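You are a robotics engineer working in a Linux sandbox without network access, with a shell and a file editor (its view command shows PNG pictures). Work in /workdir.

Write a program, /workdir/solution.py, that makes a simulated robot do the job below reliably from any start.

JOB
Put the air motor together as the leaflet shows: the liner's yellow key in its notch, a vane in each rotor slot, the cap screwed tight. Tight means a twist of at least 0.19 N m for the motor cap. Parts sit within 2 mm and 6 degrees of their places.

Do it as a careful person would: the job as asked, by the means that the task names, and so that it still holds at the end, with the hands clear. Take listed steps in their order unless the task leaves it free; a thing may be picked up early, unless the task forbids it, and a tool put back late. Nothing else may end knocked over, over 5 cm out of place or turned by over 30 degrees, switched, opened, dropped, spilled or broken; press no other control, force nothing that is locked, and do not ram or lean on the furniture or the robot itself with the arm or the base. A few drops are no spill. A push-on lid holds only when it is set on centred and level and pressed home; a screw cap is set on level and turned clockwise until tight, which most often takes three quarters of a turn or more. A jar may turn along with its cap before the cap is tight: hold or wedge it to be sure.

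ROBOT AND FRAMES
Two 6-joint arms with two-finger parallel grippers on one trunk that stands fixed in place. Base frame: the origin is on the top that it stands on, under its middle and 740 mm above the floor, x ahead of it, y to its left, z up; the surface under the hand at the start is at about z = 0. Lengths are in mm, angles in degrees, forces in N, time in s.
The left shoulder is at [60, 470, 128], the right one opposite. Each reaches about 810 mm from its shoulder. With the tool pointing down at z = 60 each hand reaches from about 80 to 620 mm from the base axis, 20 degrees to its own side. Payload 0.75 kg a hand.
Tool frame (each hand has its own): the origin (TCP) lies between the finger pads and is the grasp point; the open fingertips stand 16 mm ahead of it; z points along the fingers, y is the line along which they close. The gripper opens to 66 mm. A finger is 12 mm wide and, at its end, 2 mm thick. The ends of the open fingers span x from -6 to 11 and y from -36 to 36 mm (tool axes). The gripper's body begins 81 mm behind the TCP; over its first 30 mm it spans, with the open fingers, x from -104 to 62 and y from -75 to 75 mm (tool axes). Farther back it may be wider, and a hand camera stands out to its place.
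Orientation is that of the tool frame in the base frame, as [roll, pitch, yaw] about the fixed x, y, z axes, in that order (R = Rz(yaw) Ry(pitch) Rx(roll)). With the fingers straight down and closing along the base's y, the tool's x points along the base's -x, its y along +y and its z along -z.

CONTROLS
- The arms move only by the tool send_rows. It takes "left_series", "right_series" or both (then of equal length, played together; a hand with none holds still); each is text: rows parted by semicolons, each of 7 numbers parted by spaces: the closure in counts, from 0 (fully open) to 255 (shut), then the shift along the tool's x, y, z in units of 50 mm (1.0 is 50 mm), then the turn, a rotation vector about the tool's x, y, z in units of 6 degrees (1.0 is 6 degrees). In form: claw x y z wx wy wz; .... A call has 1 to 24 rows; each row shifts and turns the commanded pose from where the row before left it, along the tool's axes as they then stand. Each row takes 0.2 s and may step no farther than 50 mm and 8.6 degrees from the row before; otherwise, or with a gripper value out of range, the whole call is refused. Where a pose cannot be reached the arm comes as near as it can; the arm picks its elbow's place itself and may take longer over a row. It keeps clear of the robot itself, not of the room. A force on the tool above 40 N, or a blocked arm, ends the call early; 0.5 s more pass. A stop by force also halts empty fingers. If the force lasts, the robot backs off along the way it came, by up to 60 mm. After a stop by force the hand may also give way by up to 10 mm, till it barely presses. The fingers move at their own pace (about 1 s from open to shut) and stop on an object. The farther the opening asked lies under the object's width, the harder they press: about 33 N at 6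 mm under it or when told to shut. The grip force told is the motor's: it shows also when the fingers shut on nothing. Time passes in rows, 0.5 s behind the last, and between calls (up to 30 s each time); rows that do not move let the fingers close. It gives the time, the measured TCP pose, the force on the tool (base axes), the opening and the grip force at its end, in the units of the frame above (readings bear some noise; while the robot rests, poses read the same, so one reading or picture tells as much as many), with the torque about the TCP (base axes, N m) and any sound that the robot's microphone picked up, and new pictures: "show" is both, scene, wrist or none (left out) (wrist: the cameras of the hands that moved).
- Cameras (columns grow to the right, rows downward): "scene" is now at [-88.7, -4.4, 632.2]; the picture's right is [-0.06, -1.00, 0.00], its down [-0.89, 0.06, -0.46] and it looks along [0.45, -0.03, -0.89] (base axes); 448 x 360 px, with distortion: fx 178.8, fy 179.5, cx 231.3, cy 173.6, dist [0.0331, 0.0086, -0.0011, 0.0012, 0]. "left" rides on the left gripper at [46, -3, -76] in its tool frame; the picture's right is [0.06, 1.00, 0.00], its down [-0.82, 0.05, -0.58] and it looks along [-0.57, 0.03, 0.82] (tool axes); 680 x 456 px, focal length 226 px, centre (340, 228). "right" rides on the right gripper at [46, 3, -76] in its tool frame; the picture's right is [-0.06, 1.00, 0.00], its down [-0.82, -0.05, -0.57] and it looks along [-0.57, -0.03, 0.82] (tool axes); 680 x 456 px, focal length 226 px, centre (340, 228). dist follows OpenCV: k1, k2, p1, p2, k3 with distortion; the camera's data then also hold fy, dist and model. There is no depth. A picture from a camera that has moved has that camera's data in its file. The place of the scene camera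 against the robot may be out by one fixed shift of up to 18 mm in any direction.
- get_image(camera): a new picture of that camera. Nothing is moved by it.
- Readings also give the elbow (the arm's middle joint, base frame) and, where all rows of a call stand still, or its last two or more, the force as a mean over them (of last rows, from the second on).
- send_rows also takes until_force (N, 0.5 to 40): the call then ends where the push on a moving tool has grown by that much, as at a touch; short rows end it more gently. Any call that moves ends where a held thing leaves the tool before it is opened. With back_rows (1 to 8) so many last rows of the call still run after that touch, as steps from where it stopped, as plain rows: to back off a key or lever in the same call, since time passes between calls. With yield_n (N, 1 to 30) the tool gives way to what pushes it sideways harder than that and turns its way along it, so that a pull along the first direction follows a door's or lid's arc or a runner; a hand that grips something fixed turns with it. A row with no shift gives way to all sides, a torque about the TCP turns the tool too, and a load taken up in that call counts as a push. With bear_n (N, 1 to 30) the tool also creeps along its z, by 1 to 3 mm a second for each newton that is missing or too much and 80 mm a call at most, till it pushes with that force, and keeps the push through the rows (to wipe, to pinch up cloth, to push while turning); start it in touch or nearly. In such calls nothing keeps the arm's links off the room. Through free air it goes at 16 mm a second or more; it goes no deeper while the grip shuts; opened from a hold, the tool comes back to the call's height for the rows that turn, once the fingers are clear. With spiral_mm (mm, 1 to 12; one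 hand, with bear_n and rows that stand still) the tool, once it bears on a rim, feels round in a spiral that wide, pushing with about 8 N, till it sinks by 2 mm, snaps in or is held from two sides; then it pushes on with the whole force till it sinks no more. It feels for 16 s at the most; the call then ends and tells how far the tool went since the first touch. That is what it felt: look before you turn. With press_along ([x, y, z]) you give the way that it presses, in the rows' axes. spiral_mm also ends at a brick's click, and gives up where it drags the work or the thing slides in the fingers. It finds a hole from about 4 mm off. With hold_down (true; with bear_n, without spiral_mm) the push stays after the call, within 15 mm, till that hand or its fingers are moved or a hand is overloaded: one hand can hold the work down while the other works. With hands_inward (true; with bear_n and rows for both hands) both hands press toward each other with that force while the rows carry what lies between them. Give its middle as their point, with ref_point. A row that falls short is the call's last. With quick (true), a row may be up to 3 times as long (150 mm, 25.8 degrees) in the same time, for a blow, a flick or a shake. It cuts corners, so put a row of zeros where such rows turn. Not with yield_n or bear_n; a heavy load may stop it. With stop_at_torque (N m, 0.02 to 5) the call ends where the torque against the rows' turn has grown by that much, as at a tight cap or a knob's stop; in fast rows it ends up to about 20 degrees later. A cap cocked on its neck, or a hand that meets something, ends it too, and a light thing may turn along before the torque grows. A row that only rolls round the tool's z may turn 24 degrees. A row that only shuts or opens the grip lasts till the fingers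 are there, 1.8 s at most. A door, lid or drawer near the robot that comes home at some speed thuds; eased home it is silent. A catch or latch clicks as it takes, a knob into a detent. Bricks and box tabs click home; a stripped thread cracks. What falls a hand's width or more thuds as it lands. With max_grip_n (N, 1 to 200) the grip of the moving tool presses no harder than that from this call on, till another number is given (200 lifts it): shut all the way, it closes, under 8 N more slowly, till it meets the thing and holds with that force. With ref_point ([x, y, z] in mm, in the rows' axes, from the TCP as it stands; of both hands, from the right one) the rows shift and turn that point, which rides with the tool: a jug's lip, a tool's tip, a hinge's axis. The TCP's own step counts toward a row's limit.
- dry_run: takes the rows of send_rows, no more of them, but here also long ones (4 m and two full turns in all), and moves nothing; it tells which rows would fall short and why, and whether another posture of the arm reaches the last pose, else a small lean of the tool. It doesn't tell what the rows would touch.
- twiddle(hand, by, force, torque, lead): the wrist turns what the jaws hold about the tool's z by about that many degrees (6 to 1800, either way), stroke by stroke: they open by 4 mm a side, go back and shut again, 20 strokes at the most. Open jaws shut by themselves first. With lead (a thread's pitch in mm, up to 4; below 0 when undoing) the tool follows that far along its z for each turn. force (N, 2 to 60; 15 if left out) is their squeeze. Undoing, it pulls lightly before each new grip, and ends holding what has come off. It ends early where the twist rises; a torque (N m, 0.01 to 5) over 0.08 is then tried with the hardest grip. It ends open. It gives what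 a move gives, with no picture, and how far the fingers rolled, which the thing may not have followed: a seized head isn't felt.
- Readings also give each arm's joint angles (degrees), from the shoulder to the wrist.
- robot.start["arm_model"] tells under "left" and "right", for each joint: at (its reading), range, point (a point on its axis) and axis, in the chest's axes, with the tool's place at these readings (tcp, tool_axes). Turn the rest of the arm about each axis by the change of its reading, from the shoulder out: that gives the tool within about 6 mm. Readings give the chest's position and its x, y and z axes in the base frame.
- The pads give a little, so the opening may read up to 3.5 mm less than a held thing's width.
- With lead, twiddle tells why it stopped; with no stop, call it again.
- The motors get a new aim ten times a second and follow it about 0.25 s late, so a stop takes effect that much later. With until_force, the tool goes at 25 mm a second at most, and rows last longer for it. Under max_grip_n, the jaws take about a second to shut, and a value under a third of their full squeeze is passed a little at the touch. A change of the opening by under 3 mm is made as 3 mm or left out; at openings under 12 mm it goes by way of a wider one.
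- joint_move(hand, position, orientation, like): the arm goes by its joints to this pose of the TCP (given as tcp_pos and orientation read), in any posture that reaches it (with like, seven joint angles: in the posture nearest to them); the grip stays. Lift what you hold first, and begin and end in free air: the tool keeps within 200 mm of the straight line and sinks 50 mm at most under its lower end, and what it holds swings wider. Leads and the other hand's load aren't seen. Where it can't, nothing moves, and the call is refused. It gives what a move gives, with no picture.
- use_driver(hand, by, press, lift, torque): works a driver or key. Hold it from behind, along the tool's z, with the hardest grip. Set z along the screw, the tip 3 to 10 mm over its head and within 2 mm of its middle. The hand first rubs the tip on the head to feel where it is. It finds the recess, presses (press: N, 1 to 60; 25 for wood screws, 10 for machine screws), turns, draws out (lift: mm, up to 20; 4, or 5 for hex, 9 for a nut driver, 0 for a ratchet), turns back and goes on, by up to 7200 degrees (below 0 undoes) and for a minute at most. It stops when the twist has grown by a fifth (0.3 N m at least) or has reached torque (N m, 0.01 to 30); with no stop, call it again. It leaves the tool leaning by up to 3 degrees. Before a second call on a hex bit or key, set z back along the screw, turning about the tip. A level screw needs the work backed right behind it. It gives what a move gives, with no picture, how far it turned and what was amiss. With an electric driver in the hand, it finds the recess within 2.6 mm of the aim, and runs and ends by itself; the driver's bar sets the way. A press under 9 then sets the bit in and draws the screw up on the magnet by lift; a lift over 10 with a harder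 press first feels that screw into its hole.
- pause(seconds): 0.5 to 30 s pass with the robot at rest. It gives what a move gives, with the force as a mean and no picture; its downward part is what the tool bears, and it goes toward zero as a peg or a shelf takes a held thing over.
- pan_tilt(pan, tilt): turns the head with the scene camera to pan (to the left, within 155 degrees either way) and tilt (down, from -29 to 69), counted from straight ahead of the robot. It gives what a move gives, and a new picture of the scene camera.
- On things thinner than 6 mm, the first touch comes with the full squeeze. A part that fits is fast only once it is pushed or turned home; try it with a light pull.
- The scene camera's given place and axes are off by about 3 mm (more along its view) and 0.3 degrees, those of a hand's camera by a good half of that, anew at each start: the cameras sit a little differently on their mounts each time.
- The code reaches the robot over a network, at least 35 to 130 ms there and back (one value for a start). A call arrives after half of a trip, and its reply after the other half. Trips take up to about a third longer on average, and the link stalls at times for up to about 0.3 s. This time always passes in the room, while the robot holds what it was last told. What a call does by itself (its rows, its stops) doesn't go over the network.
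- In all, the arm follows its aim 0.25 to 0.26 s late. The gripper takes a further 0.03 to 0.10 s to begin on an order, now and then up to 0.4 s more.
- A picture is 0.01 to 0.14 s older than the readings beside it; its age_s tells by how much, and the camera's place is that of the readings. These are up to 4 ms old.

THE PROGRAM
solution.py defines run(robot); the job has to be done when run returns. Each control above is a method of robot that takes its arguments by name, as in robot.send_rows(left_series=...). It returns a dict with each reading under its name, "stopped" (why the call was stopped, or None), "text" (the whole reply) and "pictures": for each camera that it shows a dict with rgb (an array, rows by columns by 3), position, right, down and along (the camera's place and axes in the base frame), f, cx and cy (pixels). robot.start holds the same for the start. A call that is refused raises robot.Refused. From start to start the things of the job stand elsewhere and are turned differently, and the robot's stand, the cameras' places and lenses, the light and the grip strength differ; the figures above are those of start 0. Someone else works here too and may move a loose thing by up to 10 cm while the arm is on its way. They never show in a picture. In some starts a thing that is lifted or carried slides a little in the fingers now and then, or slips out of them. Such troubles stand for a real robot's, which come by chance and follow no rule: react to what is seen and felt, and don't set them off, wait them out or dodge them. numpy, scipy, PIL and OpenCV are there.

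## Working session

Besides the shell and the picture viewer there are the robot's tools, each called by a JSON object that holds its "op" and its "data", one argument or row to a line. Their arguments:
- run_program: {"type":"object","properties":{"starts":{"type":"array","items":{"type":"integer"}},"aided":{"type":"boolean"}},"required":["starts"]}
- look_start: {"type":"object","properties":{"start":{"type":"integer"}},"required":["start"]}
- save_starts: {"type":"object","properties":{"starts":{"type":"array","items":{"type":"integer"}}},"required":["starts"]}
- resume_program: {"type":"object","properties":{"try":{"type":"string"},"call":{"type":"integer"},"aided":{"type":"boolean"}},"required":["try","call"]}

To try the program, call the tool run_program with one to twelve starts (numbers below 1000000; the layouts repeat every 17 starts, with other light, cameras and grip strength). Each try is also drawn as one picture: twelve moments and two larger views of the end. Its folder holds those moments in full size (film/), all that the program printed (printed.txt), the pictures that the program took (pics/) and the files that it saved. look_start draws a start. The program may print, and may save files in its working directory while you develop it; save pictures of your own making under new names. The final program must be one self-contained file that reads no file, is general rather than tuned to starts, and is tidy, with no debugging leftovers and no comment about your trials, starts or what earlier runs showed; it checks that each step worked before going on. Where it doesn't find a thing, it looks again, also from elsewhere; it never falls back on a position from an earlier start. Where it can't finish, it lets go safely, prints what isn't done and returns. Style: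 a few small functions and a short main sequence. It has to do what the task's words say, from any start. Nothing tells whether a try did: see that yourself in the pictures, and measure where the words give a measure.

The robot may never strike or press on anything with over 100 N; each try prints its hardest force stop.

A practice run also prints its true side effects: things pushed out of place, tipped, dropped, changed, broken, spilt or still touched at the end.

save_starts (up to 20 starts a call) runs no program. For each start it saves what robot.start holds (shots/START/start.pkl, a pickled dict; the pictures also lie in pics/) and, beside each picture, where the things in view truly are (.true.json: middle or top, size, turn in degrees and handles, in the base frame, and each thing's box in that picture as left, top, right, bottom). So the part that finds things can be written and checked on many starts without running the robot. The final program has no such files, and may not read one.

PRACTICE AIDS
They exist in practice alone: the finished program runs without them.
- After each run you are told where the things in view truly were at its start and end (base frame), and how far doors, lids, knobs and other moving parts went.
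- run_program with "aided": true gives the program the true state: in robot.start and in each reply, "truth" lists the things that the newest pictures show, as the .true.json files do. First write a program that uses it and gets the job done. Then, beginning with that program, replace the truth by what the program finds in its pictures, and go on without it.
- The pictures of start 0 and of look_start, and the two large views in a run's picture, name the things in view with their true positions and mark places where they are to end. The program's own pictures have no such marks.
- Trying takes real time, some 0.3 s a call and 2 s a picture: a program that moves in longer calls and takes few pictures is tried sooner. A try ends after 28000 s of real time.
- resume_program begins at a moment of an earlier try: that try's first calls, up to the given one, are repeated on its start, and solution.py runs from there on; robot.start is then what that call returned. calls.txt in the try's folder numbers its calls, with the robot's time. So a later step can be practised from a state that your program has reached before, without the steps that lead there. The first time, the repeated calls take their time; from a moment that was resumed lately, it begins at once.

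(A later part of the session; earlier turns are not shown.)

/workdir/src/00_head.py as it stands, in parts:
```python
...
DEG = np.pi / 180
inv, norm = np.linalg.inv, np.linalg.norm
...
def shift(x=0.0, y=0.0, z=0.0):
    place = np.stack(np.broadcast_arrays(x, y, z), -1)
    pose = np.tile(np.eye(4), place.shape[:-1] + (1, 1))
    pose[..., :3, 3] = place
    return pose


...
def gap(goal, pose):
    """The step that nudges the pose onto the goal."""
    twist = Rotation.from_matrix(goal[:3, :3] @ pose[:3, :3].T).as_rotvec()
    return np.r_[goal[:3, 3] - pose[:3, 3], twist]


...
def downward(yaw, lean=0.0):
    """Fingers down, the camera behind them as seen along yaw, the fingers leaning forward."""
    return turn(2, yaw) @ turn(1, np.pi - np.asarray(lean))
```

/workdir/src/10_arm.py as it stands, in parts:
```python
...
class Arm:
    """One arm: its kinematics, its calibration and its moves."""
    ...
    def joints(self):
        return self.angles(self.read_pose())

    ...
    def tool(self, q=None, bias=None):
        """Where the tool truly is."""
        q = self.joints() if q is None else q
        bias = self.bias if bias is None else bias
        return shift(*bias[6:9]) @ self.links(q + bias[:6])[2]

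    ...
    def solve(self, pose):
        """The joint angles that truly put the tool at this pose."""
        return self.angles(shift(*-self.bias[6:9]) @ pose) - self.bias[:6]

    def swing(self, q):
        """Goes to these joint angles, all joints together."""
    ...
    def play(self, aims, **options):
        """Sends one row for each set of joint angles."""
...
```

```bash
cd /workdir; cut -c1-62 runs/005_start3/printed.txt | sed -n '6,146p' | pr -2 -t -w 130 -l 200; grep -E "^(rest|zero)" runs/006_start3/printed.txt | cut -c1-110
```

```text
anchor t 3.9 lag [ 0.11 -0.32  0.3  -0.02 -0.49 -0.08] dp [ 0.	  0.00 [-0.09  1.19  0.86  0.21	 0.06 -0.26] [-2.6, 5.8, -2.4]
anchor t 4.8 lag [ 0.05 -1.52 -0.72  0.22  0.01 -0.36] dp [  0	 joint 3
anchor t 5.8 lag [ 0.03 -0.46  0.37  0.05 -0.55 -0.1 ] dp [ 0.	  2.00 [-0.07  1.2   0.79  1.73	 0.05 -0.15] [0.0, 1.4, -0.8] [
joint 0								  2.10 [-0.06  1.17  0.83  2.01 -0.04 -0.07] [-0.5, 1.3, -2.0]
 2.00 [ 1.83  0.5  -0.14 -0.16	0.3   0.13] [0.9, -1.7, 3.3] [	  2.20 [-0.06  1.19  0.77  2.01	 0.01 -0.08] [-0.6, 2.0, -0.5]
 2.10 [ 2.01  0.49 -0.09 -0.18	0.27  0.22] [0.0, 1.7, 2.4] [0	  2.30 [-0.09  1.18  0.73  2.42 -0.05 -0.21] [1.2, -2.7, 0.7] [
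 2.20 [ 2.13  0.5  -0.12  0.01	0.34 -0.05] [-0.2, 1.3, 2.4] [	  2.50 [-0.09  1.19  0.69  2.42 -0.02 -0.2 ] [0.0, 0.0, -0.9] [
 2.30 [ 2.16  0.49 -0.05  0.05	0.27 -0.23] [-0.3, 0.2, 3.0] [	  2.70 [-0.08  1.21  0.66  2.42	 0.   -0.2 ] [1.6, -1.5, 0.1] [
 2.50 [ 2.26  0.57 -0.14  0.16	0.36 -0.18] [-0.2, 1.9, 1.3] [	  2.00 [-0.08  1.16  0.72  2.28 -0.08 -0.14] [-0.1, -1.3, -1.4]
 2.70 [ 2.56  0.62 -0.15 -0.08	0.38  0.03] [1.7, -2.2, 2.4] [	  1.50 [-0.02  1.19  0.67  1.61 -0.1   0.03] [2.1, -1.7, 0.0] [
 2.00 [ 2.15  0.51  0.2	 -0.04 -0.08  0.02] [1.2, -2.2, 2.7] [	  1.00 [-0.05  1.17  0.57  1.29	 0.31 -0.05] [-2.3, 4.8, -3.4]
 1.50 [ 1.55  0.53  0.24  0.13	0.23 -0.26] [-2.4, 6.9, -2.0]	  0.50 [-0.04  1.18  0.55  0.68	 0.16  0.14] [0.1, -1.7, 0.1] [
 1.00 [ 1.15  0.58  0.11  0.21	0.29 -0.2 ] [-0.5, -1.2, 1.6]	  0.00 [-0.04  1.13  0.59  0.19 -0.22 -0.02] [3.4, -6.6, 2.3] [
 0.50 [ 0.57  0.58  0.17  0.2	0.13 -0.27] [-0.6, -0.6, 1.7]	 -0.50 [-0.05  1.13  0.63 -0.1	-0.18  0.01] [0.5, -0.8, -1.8]
 0.00 [ 0.12  0.58  0.21  0.18 -0.   -0.31] [-0.4, 0.5, 0.7] [	 -1.00 [-0.03  1.13  0.59 -0.96 -0.04  0.23] [0.3, 0.5, -1.4] [
-0.50 [-0.28  0.57  0.2	 -0.05	0.17 -0.01] [0.1, -2.7, 1.8] [	 -1.10 [-0.05  1.13  0.58 -0.93 -0.03  0.09] [-0.2, 0.3, -2.0]
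-1.00 [-0.74  0.59  0.19 -0.04	0.16 -0.07] [-0.2, -1.4, 1.8]	 -1.20 [-0.04  1.07  0.66 -0.96 -0.15  0.13] [0.7, 0.6, -0.9] [
-1.10 [-0.93  0.59  0.25 -0.04	0.1  -0.06] [-0.8, -0.4, 1.1]	 -1.30 [-0.03  1.08  0.62 -0.96 -0.12  0.13] [-0.9, 0.6, -0.4]
-1.20 [-0.97  0.59  0.29 -0.06	0.07  0.01] [0.5, -3.1, 3.1] [	 -2.00 [-0.04  1.14  0.5  -1.67	 0.11 -0.14] [0.1, 0.7, 0.6] [0
-1.30 [-1.08  0.57  0.31 -0.06	0.06  0.01] [1.5, -3.8, 3.8] [	  0.00 [-0.    1.11  0.54 -0.3	 0.08  0.14] [-1.5, 3.0, -3.5]
-2.00 [-1.78  0.56  0.4	  0.05 -0.04 -0.04] [-0.4, -1.6, 1.8]	  1.00 [0.   1.11 0.47 0.75 0.19 0.14] [0.2, 0.7, -1.0] [-0.01,
 0.00 [-0.22  0.54  0.44  0.06 -0.07 -0.08] [1.4, -2.2, 2.4] [	  1.10 [-0.01  1.1   0.45  0.87	 0.2   0.08] [-1.3, 2.7, -2.6]
 1.00 [ 0.73  0.58  0.44  0.02 -0.1   0.08] [2.3, -1.3, 1.9] [	  1.20 [-0.02  1.09  0.46  1.06	 0.14  0.07] [-1.5, 1.2, -0.9]
 1.10 [0.96 0.61 0.37 0.04 0.05 0.1 ] [1.1, -0.9, 1.3] [0.14,	  0.00 [-0.    1.09  0.46  0.39	 0.11 -0.18] [0.8, -2.9, 0.7] [
 1.20 [0.99 0.6	 0.4  0.03 0.03 0.13] [-0.7, -1.8, 0.5] [0.14,	 joint 4
 0.00 [0.31 0.65 0.34 0.05 0.03 0.05] [0.9, -1.3, 2.2] [0.16,	  2.00 [-0.03  1.05  0.5   0.28	 1.9  -0.27] [-1.1, 0.9, -1.9]
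joint 1								  2.10 [-0.    1.09  0.43  0.2	 2.05 -0.21] [0.5, -0.5, -1.1]
 2.00 [ 0.17  2.3   0.49  0.11 -0.03 -0.01] [-4.6, 7.2, -2.4]	  2.20 [-0.    1.08  0.42  0.2	 2.07 -0.22] [0.7, -0.3, -0.9]
 2.10 [ 0.16  2.38  0.45  0.15	0.02 -0.04] [-2.0, 4.3, 0.0] [	  2.30 [-0.01  1.07  0.44  0.2	 2.06 -0.22] [2.1, -1.9, 0.0] [
 2.20 [ 0.14  2.43  0.36  0.15	0.06 -0.07] [-0.4, -0.3, 1.9]	  2.50 [-0.01  1.03  0.49  0.26	 2.25 -0.25] [0.5, -2.0, -0.8]
 2.30 [ 0.14  2.44  0.37  0.15	0.04 -0.07] [-0.6, 0.7, 2.4] [	  2.70 [ 0.02  1.03  0.51  0.17	 2.25 -0.28] [2.1, -3.8, 0.6] [
 2.50 [ 0.06  2.76  0.39  0.14	0.01 -0.12] [-4.2, 6.0, -0.7]	  2.00 [ 0.    1.01  0.53  0.14	 2.15 -0.28] [1.4, -1.1, 1.0] [
 2.70 [ 0.05  2.9   0.35  0.14	0.22 -0.22] [-2.1, 3.6, 1.3] [	  1.50 [-0.01  1.05  0.47  0.11	 1.67 -0.27] [-0.3, -1.8, 0.8]
 2.00 [ 0.02  2.89  0.36  0.18	0.31 -0.27] [-1.8, 2.3, -2.0]	  1.00 [ 0.03  1.04  0.51  0.05	 1.13 -0.2 ] [0.1, 0.1, -0.4] [
 1.50 [ 0.06  2.93  0.28  0.03	0.29 -0.16] [0.8, -1.3, 0.2] [	  0.50 [-0.01  1.02  0.51  0.14	 1.02 -0.28] [-2.7, 4.4, -1.6]
 1.00 [ 0.01  2.91  0.3	  0.18	0.26 -0.38] [1.0, 0.1, -3.8] [	  0.00 [-0.    1.06  0.41  0.1	 0.57 -0.25] [-1.3, 2.1, -1.0]
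 0.50 [ 0.05  2.82  0.29  0.	0.19 -0.26] [3.0, -6.5, -1.5]	 -0.50 [-0.03  1.01  0.48  0.14 -0.08 -0.29] [-0.6, 1.5, 1.0] [
 0.00 [-0.01  2.15  0.36  0.09	0.15 -0.  ] [3.8, -6.9, -1.8]	 -1.00 [ 0.02  1.04  0.44  0.08 -0.57 -0.22] [-0.8, 1.8, -0.7]
-0.50 [ 0.04  1.99  0.24 -0.08	0.27  0.11] [1.3, -3.2, -3.3]	 -1.10 [ 0.03  1.    0.5   0.05 -0.68 -0.19] [-0.8, 1.4, -1.0]
-1.00 [ 0.03  1.31  0.38 -0.05	0.18  0.15] [2.5, -5.3, -1.7]	 -1.20 [ 0.04  1.01  0.46  0.04 -0.66 -0.18] [-0.4, 2.0, -0.5]
-1.10 [ 0.03  1.31  0.32 -0.05	0.24  0.16] [2.0, -3.5, -3.1]	 -1.30 [ 0.02  1.    0.45  0.05 -1.37 -0.2 ] [2.0, -5.0, 1.8] [
-1.20 [ 0.03  1.22  0.24 -0.01	0.51  0.12] [1.6, -4.7, -1.6]	 -2.00 [-0.01  1.02  0.41  0.1	-1.99 -0.26] [1.6, -3.1, 1.8] [
-1.30 [ 0.04  0.99  0.23 -0.09	0.15  0.16] [3.8, -8.1, 0.0] [	  0.00 [ 0.09  1.08  0.39 -0.12 -0.4   0.33] [0.6, -2.0, 0.3] [
-2.00 [ 0.05  0.33  0.22 -0.06	0.19  0.2 ] [2.0, -6.5, -0.3]	  1.00 [0.1  1.03 0.43 0.02 0.82 0.37] [0.2, -1.7, -0.4] [-0.2,
 0.00 [ 0.1   0.29  0.29 -0.22	0.09  0.33] [-0.3, 2.5, 0.6] [	  1.10 [0.09 1.04 0.39 0.05 0.94 0.34] [-0.2, -0.6, -0.6] [-0.1
 1.00 [ 0.15  0.94  0.28 -0.17	0.07  0.39] [-1.1, 1.1, 1.8] [	  1.20 [0.09 1.05 0.41 0.05 0.92 0.34] [1.9, -3.9, 0.7] [-0.12,
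 1.10 [ 0.14  1.31  0.32 -0.13	0.16  0.39] [-1.7, 3.5, -0.4]	  0.00 [ 0.09  1.01  0.47  0.06	 0.26 -0.05] [1.1, -2.4, 1.5] [
 1.20 [ 0.14  1.32  0.36 -0.14	0.11  0.39] [-2.1, 1.7, 2.0] [	 joint 5
 0.00 [0.13 1.39 0.29 0.14 0.25 0.26] [-0.8, 0.3, -2.5] [-0.18	  2.00 [0.12 0.98 0.46 0.09 0.09 1.72] [1.8, -3.5, 1.1] [0.23,
joint 2								  2.10 [ 0.12  0.93  0.55  0.05 -0.05  1.74] [1.2, -3.4, 1.7] [
 2.00 [0.09 1.33 1.7  0.1  0.26 0.21] [2.5, -7.5, 1.8] [-0.03,	  2.20 [ 0.12  0.93  0.55  0.05 -0.05  1.74] [0.2, -2.9, 1.1] [
 2.10 [0.1  1.35 1.98 0.08 0.27 0.25] [2.8, -8.0, 2.1] [0.24,	  2.30 [0.08 0.97 0.5  0.24 0.02 1.9 ] [0.3, -2.9, 1.7] [0.17,
 2.20 [ 0.08  1.34  2.3	  0.07 -0.03  0.26] [3.1, -8.1, 2.0] [	  2.50 [0.03 0.96 0.51 0.25 0.01 1.85] [0.6, -2.4, 2.0] [0.23,
 2.30 [0.01 1.31 2.44 0.17 0.14 0.14] [0.2, 0.2, -0.4] [-0.18,	  2.70 [ 0.03  0.95  0.53  0.28 -0.01  2.13] [-0.3, 0.8, -0.5]
 2.50 [0.   1.3	 2.47 0.17 0.11 0.13] [3.0, -5.3, 1.9] [0.11,	  2.00 [ 0.03  1.01  0.44 -0.1	 0.03  2.4 ] [-1.6, 1.9, -1.0]
 2.70 [0.03 1.33 2.83 0.14 0.05 0.2 ] [3.4, -6.7, 2.2] [0.23,	  1.50 [0.01 0.97 0.48 0.06 0.09 1.82] [-2.9, 4.3, -2.1] [-0.17
 2.00 [0.03 1.31 2.82 0.08 0.19 0.12] [-1.4, 3.3, -3.2] [0.04,	  1.00 [ 0.06  1.01  0.46  0.03 -0.13  1.3 ] [-0.9, 0.3, -1.5]
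 1.50 [ 0.05  1.32  2.51  0.02 -0.02  0.25] [0.2, 0.9, -1.9] [	  0.50 [ 0.04  1.    0.47 -0.1	 0.01  1.14] [0.9, 1.5, 0.3] [-
 1.00 [ 0.06  1.23  1.96 -0.04	0.02  0.26] [-2.1, 5.2, -4.0]	  0.00 [0.03 0.97 0.49 0.08 0.08 0.08] [-0.9, 3.7, -1.8] [-0.19
 0.50 [ 0.06  1.25  1.49  0.15	0.12 -0.04] [-0.9, 2.3, -2.8]	 -0.50 [ 0.01  1.01  0.4  -0.06	 0.15 -0.17] [0.1, 3.2, -1.5] [
 0.00 [ 0.04  1.26  1.15  0.12 -0.07 -0.07] [-1.6, 3.9, -2.9]	 -1.00 [ 0.08  0.99  0.44  0.07	 0.2  -1.03] [-2.5, 3.1, -2.5]
-0.50 [ 0.03  1.31  0.6	  0.02	0.04 -0.05] [-2.0, 3.1, -3.9]	 -1.10 [ 0.08  0.98  0.41  0.07	 0.24 -1.04] [-1.3, 2.6, -1.2]
-1.00 [ 0.07  1.24  0.	 -0.1	0.02  0.1 ] [-1.7, 3.4, -2.3]	 -1.20 [ 0.08  1.    0.36  0.07	 0.26 -1.04] [-1.4, 3.1, -1.8]
-1.10 [ 0.05  1.21 -0.09 -0.01	0.02  0.03] [-2.5, 4.7, -4.5]	 -1.30 [ 0.08  0.99  0.35  0.07	 0.28 -1.05] [-1.4, 3.4, -2.0]
-1.20 [ 0.03  1.29 -0.37 -0.03	0.12  0.01] [-1.9, 4.0, -2.6]	 -2.00 [ 0.05  0.97  0.37 -0.09	 0.22 -1.29] [0.4, 1.1, -0.3] [
-1.30 [ 0.03  1.2  -0.5	  0.02	0.12 -0.03] [-2.7, 5.8, -4.6]	  0.00 [ 0.04  0.97  0.36 -0.06	 0.23 -0.15] [1.9, -2.4, 0.3] [
-2.00 [ 0.01  1.24 -1.28  0.28	0.18 -0.12] [-3.2, 5.3, -3.9]	  1.00 [ 0.04  0.96  0.37 -0.04	 0.23  1.01] [1.4, -2.2, 0.7] [
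 0.00 [-0.08  1.24 -0.21  0.24	0.05 -0.22] [2.4, -5.3, 1.7] [	  1.10 [ 0.05  0.96  0.39 -0.04	 0.21  1.03] [0.6, -2.4, 0.3] [
 1.00 [-0.05  1.2   0.74  0.17	0.08 -0.2 ] [2.8, -5.2, 1.1] [	  1.20 [ 0.05  0.96  0.39 -0.04	 0.21  1.03] [0.6, -2.1, 1.2] [
 1.10 [-0.06  1.24  0.96  0.15	0.14 -0.19] [3.0, -6.6, 2.6] [	  0.00 [ 0.01  0.99  0.36  0.11	 0.18 -0.06] [0.0, 1.3, -0.8] [
 1.20 [-0.07  1.26  1.23  0.23	0.14 -0.22] [2.5, -5.6, 3.0] [
rest t 3.7 lag [ 0.15 -0.08  0.24  0.45 -0.69 -0.33] dp [1.9 2.3 0.3] F [-3.0, 8.0, -1.8] [0.2, 0.11, 0.06] 
rest t 4.8 lag [ 0.14 -0.12  0.32  0.45 -0.73 -0.35] dp [1.9 2.  0.4] F [-3.1, 7.0, -1.1] [0.18, 0.15, 0.05] 
rest t 6.0 lag [ 0.12 -0.1   0.31  0.49 -0.65 -0.38] dp [2.  1.8 0.6] F [-2.0, 5.8, 0.0] [0.18, 0.11, 0.05] 
rest t 7.1 lag [ 0.11 -0.15  0.36  0.49 -0.65 -0.4 ] dp [2.  1.5 0.5] F [-2.7, 5.8, -0.1] [0.11, 0.13, 0.07] 
rest t 8.2 lag [ 0.09 -0.19  0.41  0.49 -0.67 -0.41] dp [2.  1.3 0.5] F [-2.6, 4.7, -0.6] [0.14, 0.1, 0.07] 
rest t 9.4 lag [ 0.08 -0.17  0.39  0.53 -0.57 -0.43] dp [2.1 1.1 0.6] F [-1.7, 5.2, -0.2] [0.09, 0.11, 0.04] 
rest t 10.5 lag [ 0.08 -0.15  0.38  0.5  -0.57 -0.33] dp [2.  1.1 0.7] F [-1.4, 4.9, 0.6] [0.1, 0.08, 0.05] 
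rest t 11.6 lag [ 0.07 -0.18  0.44  0.5  -0.6  -0.34] dp [2.  0.9 0.8] F [-2.1, 4.2, 1.0] [0.1, 0.1, 0.03] 
zero t 12.4 lag [ 0.06 -0.2   0.47  0.5  -0.61 -0.34] dp [2.  0.8 0.8] F [-1.9, 4.5, 0.4] [0.09, 0.09, 0.04] 
zero t 13.3 lag [ 0.08 -0.2   0.48  0.5  -0.61 -0.33] dp [2.1 0.8 0.8] F [-1.7, 4.7, -0.2] [0.07, 0.07, 0.04] 
zero t 14.1 lag [ 0.07 -0.22  0.5   0.5  -0.62 -0.33] dp [2.1 0.7 0.8] F [-1.0, 4.5, 0.7] [0.05, 0.07, 0.01] 
zero t 15.0 lag [ 0.06 -0.24  0.51  0.5  -0.61 -0.34] dp [2.1 0.6 0.7] F [-0.6, 3.9, 0.3] [0.11, 0.1, 0.02] 
```

```bash
cd /workdir; cat > dev/t1.py <<'E'
import pickle,time
np.set_printoptions(precision=2,suppress=True,linewidth=200)
def trace(*a): pass
def run(robot):
    A=Arm(robot,'left')
    G=shift(300,30,160)@downward(-30*DEG,0)
    for name in ('rows','swing'):
        mv=(lambda q:A.play([q])) if name=='rows' else A.swing
        A.swing(A.solve(shift(z=60)@G));A.swing(A.solve(G))
        def step(q,tag):
            mv(q);print(name,tag,A.reading['clock'],'lag',(A.aim-A.joints())/DEG,'q',(A.joints()-A.solve(G))/DEG,'dp',gap(A.tool(),A.tool(A.aim))*[1,1,1,57,57,57])
        for k in range(14): step(A.solve(shift(z=-k-1)@G),'down')
        for k in range(10): step(A.aim+np.eye(6)[0]*.08*DEG,'base')
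        for k in range(12): step(A.aim-np.eye(6)[4]*.12*DEG,'pitch')
        for k in range(10): step(A.aim+np.eye(6)[2]*.1*DEG,'elbow')
E
cat src/00_head.py src/10_arm.py dev/t1.py > solution.py
```

```text
(no output)
```

{"op": "run_program", "data": {
  "starts": [3]
}}

```text
start 3: the program ran to its end; ended at 82 s after 96 calls; force stops 0; side effects: none; picture: runs/011_start3/film.png
truly, at the start (base frame, mm): slotted rotor middle [165.0, 287.0, 27.0], turned -98.0 degrees; rotor vane middle [274.0, 266.0, 21.0], turned -4.0 degrees; rotor vane middle [271.0, 230.0, 21.0], turned -4.0 degrees; rotor vane middle [268.0, 194.0, 21.0], turned -4.0 degrees; cylinder liner middle [423.0, 28.0, 17.0], turned 101.0 degrees; brass end plate middle [424.0, -190.0, 5.0], turned 179.0 degrees; motor cap middle [132.0, -346.0, 22.0], turned 150.0 degrees; vane block middle [272.0, 246.0, 8.0], turned -94.0 degrees; torch middle [665.0, -470.0, 22.0], turned -105.0 degrees; leaflet middle [635.0, 95.0, 133.0], turned -86.0 degrees; notebook middle [625.0, 480.0, 7.0], turned -84.0 degrees
truly, at the end (base frame, mm): slotted rotor middle [165.0, 287.0, 27.0], turned -98.0 degrees; rotor vane middle [274.0, 266.0, 21.0], turned -4.0 degrees; rotor vane middle [271.0, 230.0, 21.0], turned -4.0 degrees; rotor vane middle [268.0, 194.0, 21.0], turned -4.0 degrees; cylinder liner middle [423.0, 28.0, 17.0], turned 101.0 degrees; brass end plate middle [424.0, -190.0, 5.0], turned 179.0 degrees; motor cap middle [132.0, -346.0, 22.0], turned 150.0 degrees; vane block middle [272.0, 246.0, 8.0], turned -94.0 degrees; leaflet middle [635.0, 95.0, 133.0], turned -86.0 degrees; torch middle [665.0, -470.0, 22.0], turned -105.0 degrees
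25   1.14  -0.21]
swing pitch 69.0 lag [ 0.06 -1.89  0.   -0.03 -0.72 -0.15] q [ 0.74  1.95  2.57  0.03 -2.63  0.15] dp [ -1.45   1.69 -16.52   2.27   1.25  -0.21]
swing pitch 69.8 lag [ 0.09 -1.82 -0.38 -0.08  0.13 -0.11] q [ 0.71  1.88  2.95  0.08 -3.6   0.11] dp [ -0.76   0.35 -17.92   1.82   0.94  -0.2 ]
swing pitch 70.7 lag [ 0.09 -1.82 -0.38 -0.08  0.01 -0.11] q [ 0.71  1.88  2.95  0.08 -3.6   0.11] dp [ -0.96   0.72 -17.93   1.93   0.99  -0.2 ]
swing pitch 71.5 lag [ 0.09 -1.81 -0.36 -0.08 -0.13 -0.11] q [ 0.71  1.88  2.93  0.08 -3.59  0.11] dp [ -1.17   1.08 -17.84   2.03   1.05  -0.2 ]
swing pitch 72.4 lag [ 0.09 -1.81 -0.33 -0.08 -0.28 -0.11] q [ 0.71  1.87  2.9   0.08 -3.55  0.11] dp [ -1.38   1.45 -17.64   2.13   1.11  -0.2 ]
swing pitch 73.2 lag [ 0.08 -1.82 -0.26 -0.13 -0.36 -0.12] q [ 0.72  1.89  2.83  0.13 -3.59  0.12] dp [ -1.18   1.61 -17.45   2.19   1.08  -0.2 ]
swing pitch 74.1 lag [ 0.09 -1.75 -0.26 -0.1  -0.43 -0.11] q [ 0.71  1.81  2.83  0.1  -3.64  0.11] dp [ -1.49   1.68 -16.76   2.16   1.1   -0.2 ]
swing elbow 74.9 lag [ 0.07 -1.74 -0.11 -0.01 -0.43 -0.13] q [ 0.73  1.8   2.78  0.01 -3.64  0.13] dp [ -1.3    1.15 -15.93   1.99   1.1   -0.2 ]
swing elbow 75.7 lag [ 0.06 -1.8   0.01 -0.03 -0.17 -0.14] q [ 0.74  1.86  2.76  0.03 -3.9   0.14] dp [ -0.52   0.03 -15.8    1.71   0.93  -0.2 ]
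swing elbow 76.5 lag [ 0.07 -1.76  0.06 -0.03 -0.15 -0.13] q [ 0.73  1.83  2.81  0.03 -3.92  0.13] dp [ -0.44  -0.19 -15.27   1.63   0.88  -0.2 ]
swing elbow 77.4 lag [ 0.05 -1.8   0.05 -0.03 -0.01 -0.15] q [ 0.75  1.87  2.92  0.03 -4.07  0.15] dp [ -0.06  -0.52 -15.64   1.54   0.83  -0.2 ]
swing elbow 78.2 lag [ 0.04 -1.65 -0.21  0.02  0.11 -0.16] q [ 0.76  1.71  3.28 -0.02 -4.18  0.16] dp [ -0.47  -0.05 -15.61   1.5    0.87  -0.2 ]
swing elbow 79.0 lag [ 0.05 -1.64 -0.44 -0.01  0.29 -0.15] q [ 0.75  1.7   3.61  0.01 -4.36  0.15] dp [ -0.59   0.23 -16.68   1.55   0.86  -0.2 ]
swing elbow 79.9 lag [ 0.07 -1.67 -0.32 -0.05  0.17 -0.13] q [ 0.73  1.73  3.59  0.05 -4.24  0.13] dp [ -0.6    0.2  -16.36   1.6    0.85  -0.2 ]
swing elbow 80.7 lag [ 0.06 -1.65 -0.26 -0.05  0.19 -0.14] q [ 0.74  1.71  3.63  0.05 -4.26  0.14] dp [ -0.42  -0.03 -15.83   1.51   0.8   -0.2 ]
swing elbow 81.5 lag [ 0.06 -1.67 -0.33 -0.08  0.25 -0.14] q [ 0.74  1.73  3.8   0.08 -4.32  0.14] dp [ -0.33   0.14 -16.4    1.56   0.79  -0.2 ]
swing elbow 82.4 lag [ 0.03 -1.72 -0.15 -0.03  0.13 -0.17] q [ 0.77  1.78  3.72  0.03 -4.2   0.17] dp [ -0.15  -0.09 -15.88   1.52   0.83  -0.21]
```

```bash
cd /workdir; head -70 runs/011_start3/printed.txt
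```

```text
rows down 3.7 lag [-0.08 -2.59  0.41 -0.05 -0.42 -0.  ] q [ 0.08  2.59 -0.21  0.05  0.23  0.  ] dp [  1.2   -0.4  -20.6    2.3    1.2    0.07]
rows down 4.5 lag [-0.05 -2.54  0.49 -0.1  -0.47  0.02] q [ 0.05  2.54 -0.11  0.1   0.09 -0.02] dp [  1.2   -0.5  -19.7    2.25   1.11   0.07]
rows down 5.3 lag [-0.07 -2.43  0.34 -0.07 -0.3   0.01] q [ 0.07  2.43  0.23  0.07 -0.28 -0.01] dp [  1.2   -0.5  -19.5    2.11   1.08   0.08]
rows down 6.2 lag [-0.1  -2.42  0.17 -0.02 -0.22 -0.02] q [ 0.1   2.43  0.59  0.02 -0.54  0.02] dp [  1.1   -0.1  -20.3    2.16   1.16   0.08]
rows down 7.0 lag [-0.05 -2.4   0.08 -0.1  -0.2   0.03] q [ 0.05  2.41  0.87  0.1  -0.75 -0.03] dp [  0.8    0.1  -20.6    2.25   1.11   0.07]
rows down 8.0 lag [-0.07 -2.36  0.08 -0.07 -0.11  0.01] q [ 0.07  2.36  1.05  0.07 -1.03 -0.01] dp [  1.    -0.1  -20.2    2.11   1.08   0.08]
rows down 8.9 lag [-0.07 -2.37  0.06 -0.1  -0.21  0.01] q [ 0.07  2.38  1.26  0.1  -1.12 -0.01] dp [  0.9    0.4  -20.4    2.25   1.11   0.07]
rows down 9.7 lag [-0.06 -2.35  0.22 -0.1  -0.39  0.02] q [ 0.06  2.37  1.28  0.1  -1.12 -0.02] dp [  0.8    0.4  -19.4    2.25   1.11   0.07]
rows down 10.5 lag [-0.08 -2.32  0.36 -0.07 -0.43  0.  ] q [ 0.08  2.34  1.33  0.07 -1.28 -0.  ] dp [  1.     0.1  -18.4    2.11   1.08   0.08]
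rows down 11.3 lag [-0.1  -2.26  0.44 -0.04 -0.42 -0.02] q [ 0.1   2.29  1.42  0.04 -1.47  0.02] dp [  1.2   -0.1  -17.5    1.98   1.04   0.08]
rows down 12.2 lag [-0.06 -2.3   0.55 -0.03 -0.49  0.02] q [ 0.06  2.34  1.49  0.03 -1.58 -0.02] dp [  1.    -0.4  -17.3    1.98   1.04   0.08]
rows down 13.0 lag [-0.04 -2.3   0.72 -0.09 -0.58  0.05] q [ 0.04  2.35  1.5   0.09 -1.68 -0.05] dp [  1.1   -0.7  -16.4    1.93   0.96   0.08]
rows down 13.9 lag [-0.07 -2.25  0.29 -0.07 -0.43  0.02] q [ 0.07  2.3   2.1   0.07 -2.02 -0.02] dp [  0.7    0.4  -18.1    2.11   1.08   0.08]
rows down 14.7 lag [-0.08 -2.18  0.35 -0.03 -0.42  0.  ] q [ 0.08  2.24  2.22  0.03 -2.21 -0.  ] dp [  0.8    0.2  -17.2    1.98   1.04   0.08]
rows base 15.5 lag [ 0.01 -2.14  0.28 -0.03 -0.38  0.01] q [ 0.07  2.21  2.29  0.03 -2.25 -0.01] dp [  0.09  -0.04 -17.3    1.98   1.04   0.  ]
rows base 16.4 lag [ 0.08 -2.12  0.24 -0.04 -0.37  0.  ] q [ 0.08  2.19  2.33  0.04 -2.27 -0.  ] dp [ -0.53  -0.27 -17.3    1.98   1.04  -0.08]
rows base 17.2 lag [ 0.13 -2.15 -0.25 -0.02 -0.07 -0.04] q [ 0.11  2.21  2.82  0.02 -2.57  0.04] dp [ -1.34   0.29 -20.1    2.16   1.17  -0.16]
rows base 18.0 lag [ 0.13 -2.1  -0.33 -0.02 -0.03 -0.11] q [ 0.19  2.17  2.9   0.02 -2.6   0.11] dp [ -1.45   0.45 -20.1    2.16   1.17  -0.24]
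rows base 19.0 lag [ 0.15 -2.03 -0.45 -0.02  0.02 -0.17] q [ 0.25  2.1   3.02  0.02 -2.65  0.17] dp [ -1.77   0.61 -20.1    2.16   1.17  -0.32]
rows base 19.8 lag [ 0.14 -2.08 -0.32 -0.03 -0.07 -0.26] q [ 0.34  2.14  2.89  0.03 -2.56  0.26] dp [ -1.58   0.47 -19.8    2.16   1.17  -0.4 ]
rows base 20.6 lag [ 0.06 -1.96 -0.49  0.03 -0.11 -0.13] q [ 0.5   2.02  3.06 -0.03 -2.52  0.13] dp [ -1.49   1.43 -19.6    2.2    1.27  -0.18]
rows base 21.5 lag [ 0.11 -1.98 -0.37  0.03 -0.2  -0.16] q [ 0.53  2.04  2.94 -0.03 -2.43  0.16] dp [ -1.8    1.09 -19.2    2.2    1.27  -0.26]
rows base 22.3 lag [ 0.05 -2.06 -0.22  0.03 -0.28 -0.1 ] q [ 0.67  2.12  2.79 -0.03 -2.36  0.1 ] dp [ -1.21   1.05 -19.1    2.2    1.27  -0.14]
rows base 23.1 lag [ 0.14 -2.02 -0.22 -0.02 -0.23 -0.09] q [ 0.66  2.09  2.79  0.02 -2.41  0.09] dp [ -1.62   0.6  -18.8    2.15   1.19  -0.22]
rows pitch 24.0 lag [ 0.07 -1.95 -0.19  0.06 -0.4  -0.15] q [ 0.73  2.01  2.76 -0.06 -2.36  0.15] dp [ -1.63   1.17 -18.     2.17   1.3   -0.22]
rows pitch 24.8 lag [ 0.09 -1.88 -0.25 -0.13 -0.41 -0.12] q [ 0.71  1.94  2.82  0.13 -2.46  0.12] dp [ -1.33   1.63 -17.7    2.26   1.13  -0.22]
rows pitch 25.6 lag [ 0.09 -1.91 -0.16 -0.13 -0.59 -0.13] q [ 0.71  1.97  2.73  0.13 -2.4   0.13] dp [ -1.44   1.9  -17.5    2.36   1.19  -0.22]
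rows pitch 26.6 lag [ 0.06 -1.89 -0.11 -0.13 -0.2  -0.15] q [ 0.74  1.95  2.68  0.13 -2.91  0.15] dp [ -0.44   0.66 -17.11   1.97   0.96  -0.21]
rows pitch 27.4 lag [ 0.07 -1.88 -0.1  -0.18 -0.25 -0.13] q [ 0.73  1.94  2.67  0.18 -2.98  0.13] dp [ -0.45   0.83 -17.01   2.02   0.93  -0.21]
rows pitch 28.3 lag [ 0.07 -1.88 -0.08 -0.18 -0.39 -0.13] q [ 0.73  1.94  2.65  0.18 -2.96  0.13] dp [ -0.65   1.19 -16.92   2.12   0.99  -0.21]
rows pitch 29.1 lag [ 0.06 -1.89 -0.05 -0.18 -0.54 -0.14] q [ 0.74  1.95  2.62  0.18 -2.94  0.14] dp [ -0.76   1.55 -16.82   2.23   1.05  -0.21]
rows pitch 29.9 lag [ 0.03 -1.86 -0.05 -0.1  -0.62 -0.17] q [ 0.77  1.93  2.62  0.1  -2.97  0.17] dp [ -0.96   1.82 -16.63   2.25   1.16  -0.21]
rows pitch 30.8 lag [ 0.05 -1.87  0.02 -0.15 -0.72 -0.15] q [ 0.75  1.93  2.55  0.15 -2.99  0.15] dp [ -0.97   1.88 -16.34   2.3    1.13  -0.21]
rows pitch 31.6 lag [ 0.01 -1.95  0.22  0.18 -0.53 -0.2 ] q [ 0.79  2.01  2.35 -0.18 -3.3   0.2 ] dp [ -0.98   0.25 -16.04   1.87   1.26  -0.2 ]
rows pitch 32.4 lag [ 0.   -1.88  0.13  0.21 -0.49 -0.21] q [ 0.8   1.95  2.44 -0.21 -3.46  0.21] dp [ -1.08   0.41 -15.95   1.84   1.28  -0.2 ]
rows pitch 33.2 lag [ 0.   -1.87  0.09  0.04 -0.1  -0.2 ] q [ 0.8   1.93  2.48 -0.04 -3.97  0.2 ] dp [  0.01  -0.32 -16.06   1.62   0.95  -0.2 ]
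rows elbow 34.1 lag [-0.   -1.85  0.15  0.04 -0.09 -0.21] q [ 0.8   1.91  2.52 -0.04 -3.98  0.21] dp [  0.2   -0.55 -15.53   1.53   0.9   -0.2 ]
rows elbow 34.9 lag [-0.   -1.85  0.25  0.04 -0.09 -0.21] q [ 0.8   1.91  2.52 -0.04 -3.98  0.21] dp [  0.38  -0.87 -15.     1.44   0.85  -0.2 ]
rows elbow 35.7 lag [-0.01 -1.83  0.32  0.04 -0.07 -0.21] q [ 0.81  1.89  2.55 -0.04 -4.    0.21] dp [  0.56  -1.09 -14.47   1.36   0.81  -0.2 ]
rows elbow 36.5 lag [-0.05 -1.82  0.16  0.05 -0.05 -0.25] q [ 0.85  1.89  2.81 -0.05 -4.03  0.25] dp [  0.54  -0.52 -15.24   1.45   0.88  -0.2 ]
rows elbow 37.4 lag [-0.02 -1.82  0.14  0.02 -0.06 -0.22] q [ 0.82  1.88  2.93 -0.02 -4.01  0.22] dp [  0.33  -0.45 -15.31   1.5    0.87  -0.2 ]
rows elbow 38.2 lag [-0.01 -1.79  0.18  0.02 -0.04 -0.22] q [ 0.81  1.85  2.99 -0.02 -4.03  0.22] dp [  0.41  -0.67 -14.78   1.42   0.82  -0.2 ]
rows elbow 39.0 lag [ 0.02 -1.73  0.07  0.02  0.11 -0.18] q [ 0.78  1.79  3.2  -0.02 -4.18  0.18] dp [  0.2   -0.9  -14.86   1.33   0.77  -0.2 ]
rows elbow 40.0 lag [-0.02 -1.71  0.21  0.02 -0.53 -0.23] q [ 0.82  1.77  3.16 -0.02 -3.55  0.23] dp [ -0.32   0.77 -13.93   1.75   1.01  -0.21]
rows elbow 40.9 lag [-0.02 -1.74  0.36  0.02 -0.55 -0.23] q [ 0.82  1.81  3.11 -0.02 -3.52  0.23] dp [ -0.03   0.34 -13.4    1.66   0.96  -0.21]
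rows elbow 41.7 lag [ 0.   -1.75  0.47 -0.03 -0.47 -0.2 ] q [ 0.8   1.81  3.1   0.03 -3.61  0.2 ] dp [  0.25  -0.29 -12.88   1.52   0.83  -0.21]
swing down 44.8 lag [-0.19 -2.47  0.3   0.03 -0.38 -0.12] q [ 0.19  2.47 -0.1  -0.03  0.19  0.12] dp [  1.7    0.2  -20.1    2.21   1.25   0.07]
swing down 45.7 lag [-0.17 -2.46  0.37 -0.02 -0.38 -0.1 ] q [ 0.17  2.46  0.01  0.02 -0.    0.1 ] dp [  1.8   -0.   -19.6    2.16   1.16   0.08]
swing down 46.5 lag [-0.16 -2.48  0.4  -0.02 -0.39 -0.08] q [ 0.16  2.48  0.17  0.02 -0.18  0.08] dp [  1.7   -0.1  -19.6    2.16   1.16   0.08]
swing down 47.3 lag [-0.16 -2.38  0.39  0.01 -0.34 -0.09] q [ 0.16  2.38  0.37 -0.01 -0.42  0.09] dp [  1.7   -0.2  -18.8    2.03   1.13   0.08]
swing down 48.1 lag [-0.17 -2.44  0.12  0.03 -0.24 -0.1 ] q [ 0.17  2.44  0.82 -0.03 -0.71  0.1 ] dp [  1.4    0.4  -20.7    2.21   1.25   0.07]
swing down 49.0 lag [-0.14 -2.3  -0.1  -0.02 -0.07 -0.06] q [ 0.14  2.3   1.23  0.02 -1.07  0.06] dp [  1.1    0.6  -20.6    2.16   1.16   0.08]
swing down 49.8 lag [-0.13 -2.29 -0.   -0.02 -0.18 -0.05] q [ 0.13  2.3   1.32  0.02 -1.15  0.05] dp [  1.     0.6  -20.     2.16   1.16   0.08]
swing down 50.6 lag [-0.14 -2.31 -0.03 -0.02 -0.12 -0.06] q [ 0.14  2.33  1.53  0.02 -1.39  0.06] dp [  1.1    0.6  -20.4    2.16   1.16   0.08]
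swing down 51.5 lag [-0.12 -2.28 -0.09 -0.02 -0.1  -0.04] q [ 0.12  2.3   1.77  0.02 -1.6   0.04] dp [  0.9    0.7  -20.4    2.16   1.16   0.08]
swing down 52.3 lag [-0.16 -2.22 -0.1   0.07 -0.1  -0.09] q [ 0.16  2.24  1.96 -0.07 -1.79  0.09] dp [  0.9    0.8  -19.9    2.08   1.21   0.08]
swing down 53.1 lag [-0.13 -2.18 -0.02  0.01 -0.13 -0.05] q [ 0.13  2.22  2.06 -0.01 -1.95  0.05] dp [  0.9    0.6  -19.2    2.03   1.13   0.08]
swing down 54.0 lag [-0.12 -2.18 -0.04  0.02 -0.11 -0.04] q [ 0.12  2.23  2.26 -0.02 -2.15  0.04] dp [  0.8    0.6  -19.3    2.03   1.13   0.08]
swing down 54.8 lag [-0.1  -2.16  0.06 -0.04 -0.14 -0.02] q [ 0.1   2.21  2.34  0.04 -2.3   0.02] dp [  0.9    0.4  -18.6    1.98   1.04   0.08]
swing down 55.7 lag [-0.09 -2.12  0.18 -0.04 -0.31 -0.01] q [ 0.09  2.18  2.39  0.04 -2.33  0.01] dp [  0.8    0.5  -17.6    1.98   1.04   0.08]
swing base 56.5 lag [-0.02 -2.1   0.14 -0.04 -0.29 -0.02] q [ 0.1   2.16  2.43  0.04 -2.34  0.02] dp [  0.19   0.26 -17.6    1.98   1.04   0.  ]
swing base 57.4 lag [ 0.07 -2.07  0.09 -0.04 -0.27 -0.01] q [ 0.09  2.13  2.48  0.04 -2.36  0.01] dp [ -0.53   0.03 -17.6    1.98   1.04  -0.08]
swing base 58.2 lag [ 0.14 -2.05  0.04 -0.04 -0.24 -0.02] q [ 0.1   2.11  2.53  0.04 -2.4   0.02] dp [ -1.14  -0.21 -17.7    1.98   1.05  -0.16]
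swing base 59.0 lag [ 0.14 -2.03 -0.02 -0.04 -0.19 -0.1 ] q [ 0.18  2.1   2.59  0.04 -2.44  0.1 ] dp [ -1.15  -0.15 -17.9    1.98   1.05  -0.24]
swing base 59.9 lag [ 0.11 -1.96 -0.12  0.04 -0.11 -0.21] q [ 0.29  2.03  2.69 -0.04 -2.52  0.21] dp [ -1.27  -0.09 -17.8    1.89   1.1   -0.32]
swing base 60.7 lag [ 0.08 -2.06  0.06  0.1  -0.28 -0.13] q [ 0.4   2.13  2.51 -0.1  -2.35  0.13] dp [ -1.08  -0.13 -17.7    1.93   1.19  -0.2 ]
swing base 61.5 lag [ 0.05 -2.05  0.06  0.1  -0.29 -0.14] q [ 0.51  2.11  2.51 -0.1  -2.34  0.14] dp [ -0.89   0.03 -17.6    1.93   1.19  -0.18]
swing base 62.4 lag [ 0.05 -2.   -0.02  0.1  -0.26 -0.11] q [ 0.59  2.07  2.59 -0.1  -2.37  0.11] dp [ -1.     0.19 -17.6    1.93   1.2   -0.16]
swing base 63.2 lag [ 0.12 -1.98 -0.04  0.1  -0.26 -0.12] q [ 0.6   2.04  2.61 -0.1  -2.37  0.12] dp [ -1.61  -0.05 -17.5    1.93   1.2   -0.24]
swing base 64.0 lag [ 0.12 -1.95 -0.11  0.1  -0.22 -0.11] q [ 0.68  2.01  2.68 -0.1  -2.41  0.11] dp [ -1.62   0.1  -17.6    1.93   1.2   -0.22]
```

```bash
cd /workdir; cat > dev/t1.py <<'E'
import pickle,time
np.set_printoptions(precision=2,suppress=True,linewidth=200)
def trace(*a): pass
def run(robot):
    for side in ('left','right'):
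        A=Arm(robot,side);s=A.sign
        for p,yaw,lean in (((300,30,125),0,0),((300,250,75),0,0),((280,-60,125),-50,25),((230,60,125),-60,0)):
            G=shift(p[0],p[1]*s,p[2])@downward(yaw*s*DEG,lean*DEG)
            out=np.r_[G[:2,3]-A.shoulder[:2],0];out/=norm(out);side_=np.cross([0,0,1],out);up=np.array([0,0,1.])
            F=np.array([out,side_,up])
            def show(t):
                e=gap(G,A.tool());print(t,F@e[:3],F@e[3:]/DEG,'lag',(A.aim-A.joints())/DEG)
            A.swing(A.solve(shift(*(up*60-out*22-side_*10))@G))
            a=A.aim;b=A.solve(shift(*(up*20-out*4-side_*3))@G)
            A.play([a+(b-a)*t for t in (.4,.75,1)]);print(side,p);show('B')
            for k in range(6):
                e=gap(G,A.tool())[:3]
                e*=[.65,.65,0];e[2]=max(-5,min(-.5,.5*gap(G,A.tool())[2]))
                A.play([A.solve(shift(*e)@A.tool(A.aim))]);show('step')
            for k in range(2):
                A.play([A.solve(shift(z=-t)@A.tool(A.aim)) for t in (1.5,3)]);show('slide')
        A.swing(A.solve(shift(330,400*s,250)@downward(0)))
E
cat src/00_head.py src/10_arm.py dev/t1.py > solution.py
```

```text
(no output)
```

{"op": "run_program", "data": {
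  "starts": [3]
}}

```text
start 3: the program ran to its end; ended at 84 s after 82 calls; force stops 0; side effects: none; picture: runs/012_start3/film.png
truly, at the start (base frame, mm): slotted rotor middle [165.0, 287.0, 27.0], turned -98.0 degrees; rotor vane middle [274.0, 266.0, 21.0], turned -4.0 degrees; rotor vane middle [271.0, 230.0, 21.0], turned -4.0 degrees; rotor vane middle [268.0, 194.0, 21.0], turned -4.0 degrees; cylinder liner middle [423.0, 28.0, 17.0], turned 101.0 degrees; brass end plate middle [424.0, -190.0, 5.0], turned 179.0 degrees; motor cap middle [132.0, -346.0, 22.0], turned 150.0 degrees; vane block middle [272.0, 246.0, 8.0], turned -94.0 degrees; torch middle [665.0, -470.0, 22.0], turned -105.0 degrees; leaflet middle [635.0, 95.0, 133.0], turned -86.0 degrees; notebook middle [625.0, 480.0, 7.0], turned -84.0 degrees
truly, at the end (base frame, mm): slotted rotor middle [165.0, 287.0, 27.0], turned -98.0 degrees; rotor vane middle [274.0, 266.0, 21.0], turned -4.0 degrees; rotor vane middle [271.0, 230.0, 21.0], turned -4.0 degrees; rotor vane middle [268.0, 194.0, 21.0], turned -4.0 degrees; cylinder liner middle [423.0, 28.0, 17.0], turned 101.0 degrees; brass end plate middle [424.0, -190.0, 5.0], turned 179.0 degrees; motor cap middle [132.0, -346.0, 22.0], turned 150.0 degrees; vane block middle [272.0, 246.0, 8.0], turned -94.0 degrees; notebook middle [625.0, 480.0, 7.0], turned -84.0 degrees; torch middle [665.0, -470.0, 22.0], turned -105.0 degrees
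e [-1.5  -0.59  4.6 ] [-0.01 -0.81 -0.1 ] lag [ 0.12 -0.44 -0.03 -0.02 -0.34  0.22]
right (300, 250, 75)
B [  4.8    3.61 -21.3 ] [ 0.01 -0.28 -0.2 ] lag [ 0.1   0.08  0.18  0.02 -0.54  0.29]
step [  2.39   1.87 -15.  ] [ 0.02 -0.42 -0.2 ] lag [ 0.2   0.   -0.01  0.03 -0.42  0.39]
step [-0.35 -0.09 -9.5 ] [ 0.01 -0.28 -0.2 ] lag [ 0.08 -0.16  0.09  0.02 -0.21  0.27]
step [-0.55 -0.31 -5.7 ] [-0.06 -0.22 -0.2 ] lag [ 0.07 -0.1   0.23 -0.07 -0.34  0.31]
step [-0.2  -0.22 -2.5 ] [ 0.01 -0.28 -0.2 ] lag [ 0.01 -0.18  0.24  0.02 -0.35  0.2 ]
step [ 0.08 -0.21 -1.4 ] [ 0.01 -0.28 -0.2 ] lag [-0.02 -0.14  0.23  0.02 -0.37  0.18]
step [ 0.5  -0.19 -0.4 ] [ 0.01 -0.28 -0.2 ] lag [-0.04 -0.09  0.1   0.02 -0.29  0.16]
slide [ 0.71 -0.11  1.8 ] [-0.06 -0.22 -0.2 ] lag [ 0.02  0.07  0.08 -0.07 -0.36  0.26]
slide [ 0.3  -0.41  5.3 ] [-0.06 -0.22 -0.2 ] lag [-0.03 -0.05  0.12 -0.07 -0.28  0.21]
right (280, -60, 125)
B [  7.98   3.21 -12.3 ] [ 0.05 -1.38  0.11] lag [-0.01 -0.28 -0.67 -0.01 -0.44 -0.04]
step [ 3.39  2.27 -5.7 ] [ 0.07 -1.59  0.15] lag [ 0.11 -0.34 -0.81 -0.03 -0.44  0.05]
step [ 0.43  1.05 -2.7 ] [ 0.08 -1.59  0.05] lag [ 0.16 -0.5  -0.57 -0.11 -0.5   0.23]
step [-0.54 -0.01 -2.9 ] [ 0.08 -1.28  0.11] lag [ 0.1  -0.41 -0.5  -0.03 -0.36  0.07]
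step [-1.16 -0.59 -3.1 ] [ 0.11 -1.19  0.11] lag [ 0.03 -0.52 -0.03  0.01 -0.64  0.03]
step [-2.07 -0.75 -2.6 ] [ 0.11 -0.87  0.07] lag [-0.02 -0.65  0.3   0.05 -0.54 -0.01]
step [-1.25 -0.63  0.6 ] [ 0.05 -1.06 -0.03] lag [-0.02 -0.94  0.49 -0.08 -0.6   0.14]
slide [-1.45 -0.93  2.1 ] [ 0.08 -0.97 -0.03] lag [-0.07 -0.88  0.64 -0.04 -0.73  0.11]
slide [-1.72 -0.82  3.  ] [ 0.05 -0.75 -0.07] lag [-0.04 -0.71  0.72 -0.09 -0.74  0.19]
right (230, 60, 125)
B [  4.25   5.66 -18.9 ] [ 0.03 -0.51 -0.1 ] lag [ 0.33 -0.34  0.29  0.04 -0.46  0.42]
step [  2.55   1.17 -13.  ] [ 0.03 -0.51 -0.1 ] lag [ 0.22 -0.16 -0.14  0.04 -0.2   0.32]
step [ 0.8 -0.1 -7.4] [ 0.01 -0.71 -0.1 ] lag [ 0.17 -0.34  0.01  0.01 -0.37  0.27]
step [-0.68 -0.18 -3.9 ] [ 0.03 -0.51 -0.1 ] lag [ 0.14 -0.39  0.12  0.04 -0.24  0.23]
step [-0.68 -0.18 -2.4 ] [ 0.03 -0.51 -0.1 ] lag [ 0.12 -0.46  0.32  0.04 -0.36  0.22]
step [-0.2 -0.3 -0.9] [ 0.02 -0.61 -0.2 ] lag [ 0.1  -0.53  0.37  0.02 -0.44  0.29]
step [-0.2 -0.3 -0.6] [ 0.02 -0.61 -0.2 ] lag [ 0.07 -0.55  0.43  0.02 -0.49  0.27]
slide [-0.03 -0.45  2.1 ] [ 0.04 -0.51 -0.2 ] lag [ 0.05 -0.44  0.32  0.04 -0.39  0.24]
slide [-0.62 -0.58  5.  ] [ 0.04 -0.51 -0.2 ] lag [ 0.03 -0.55  0.51  0.04 -0.47  0.22]
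```

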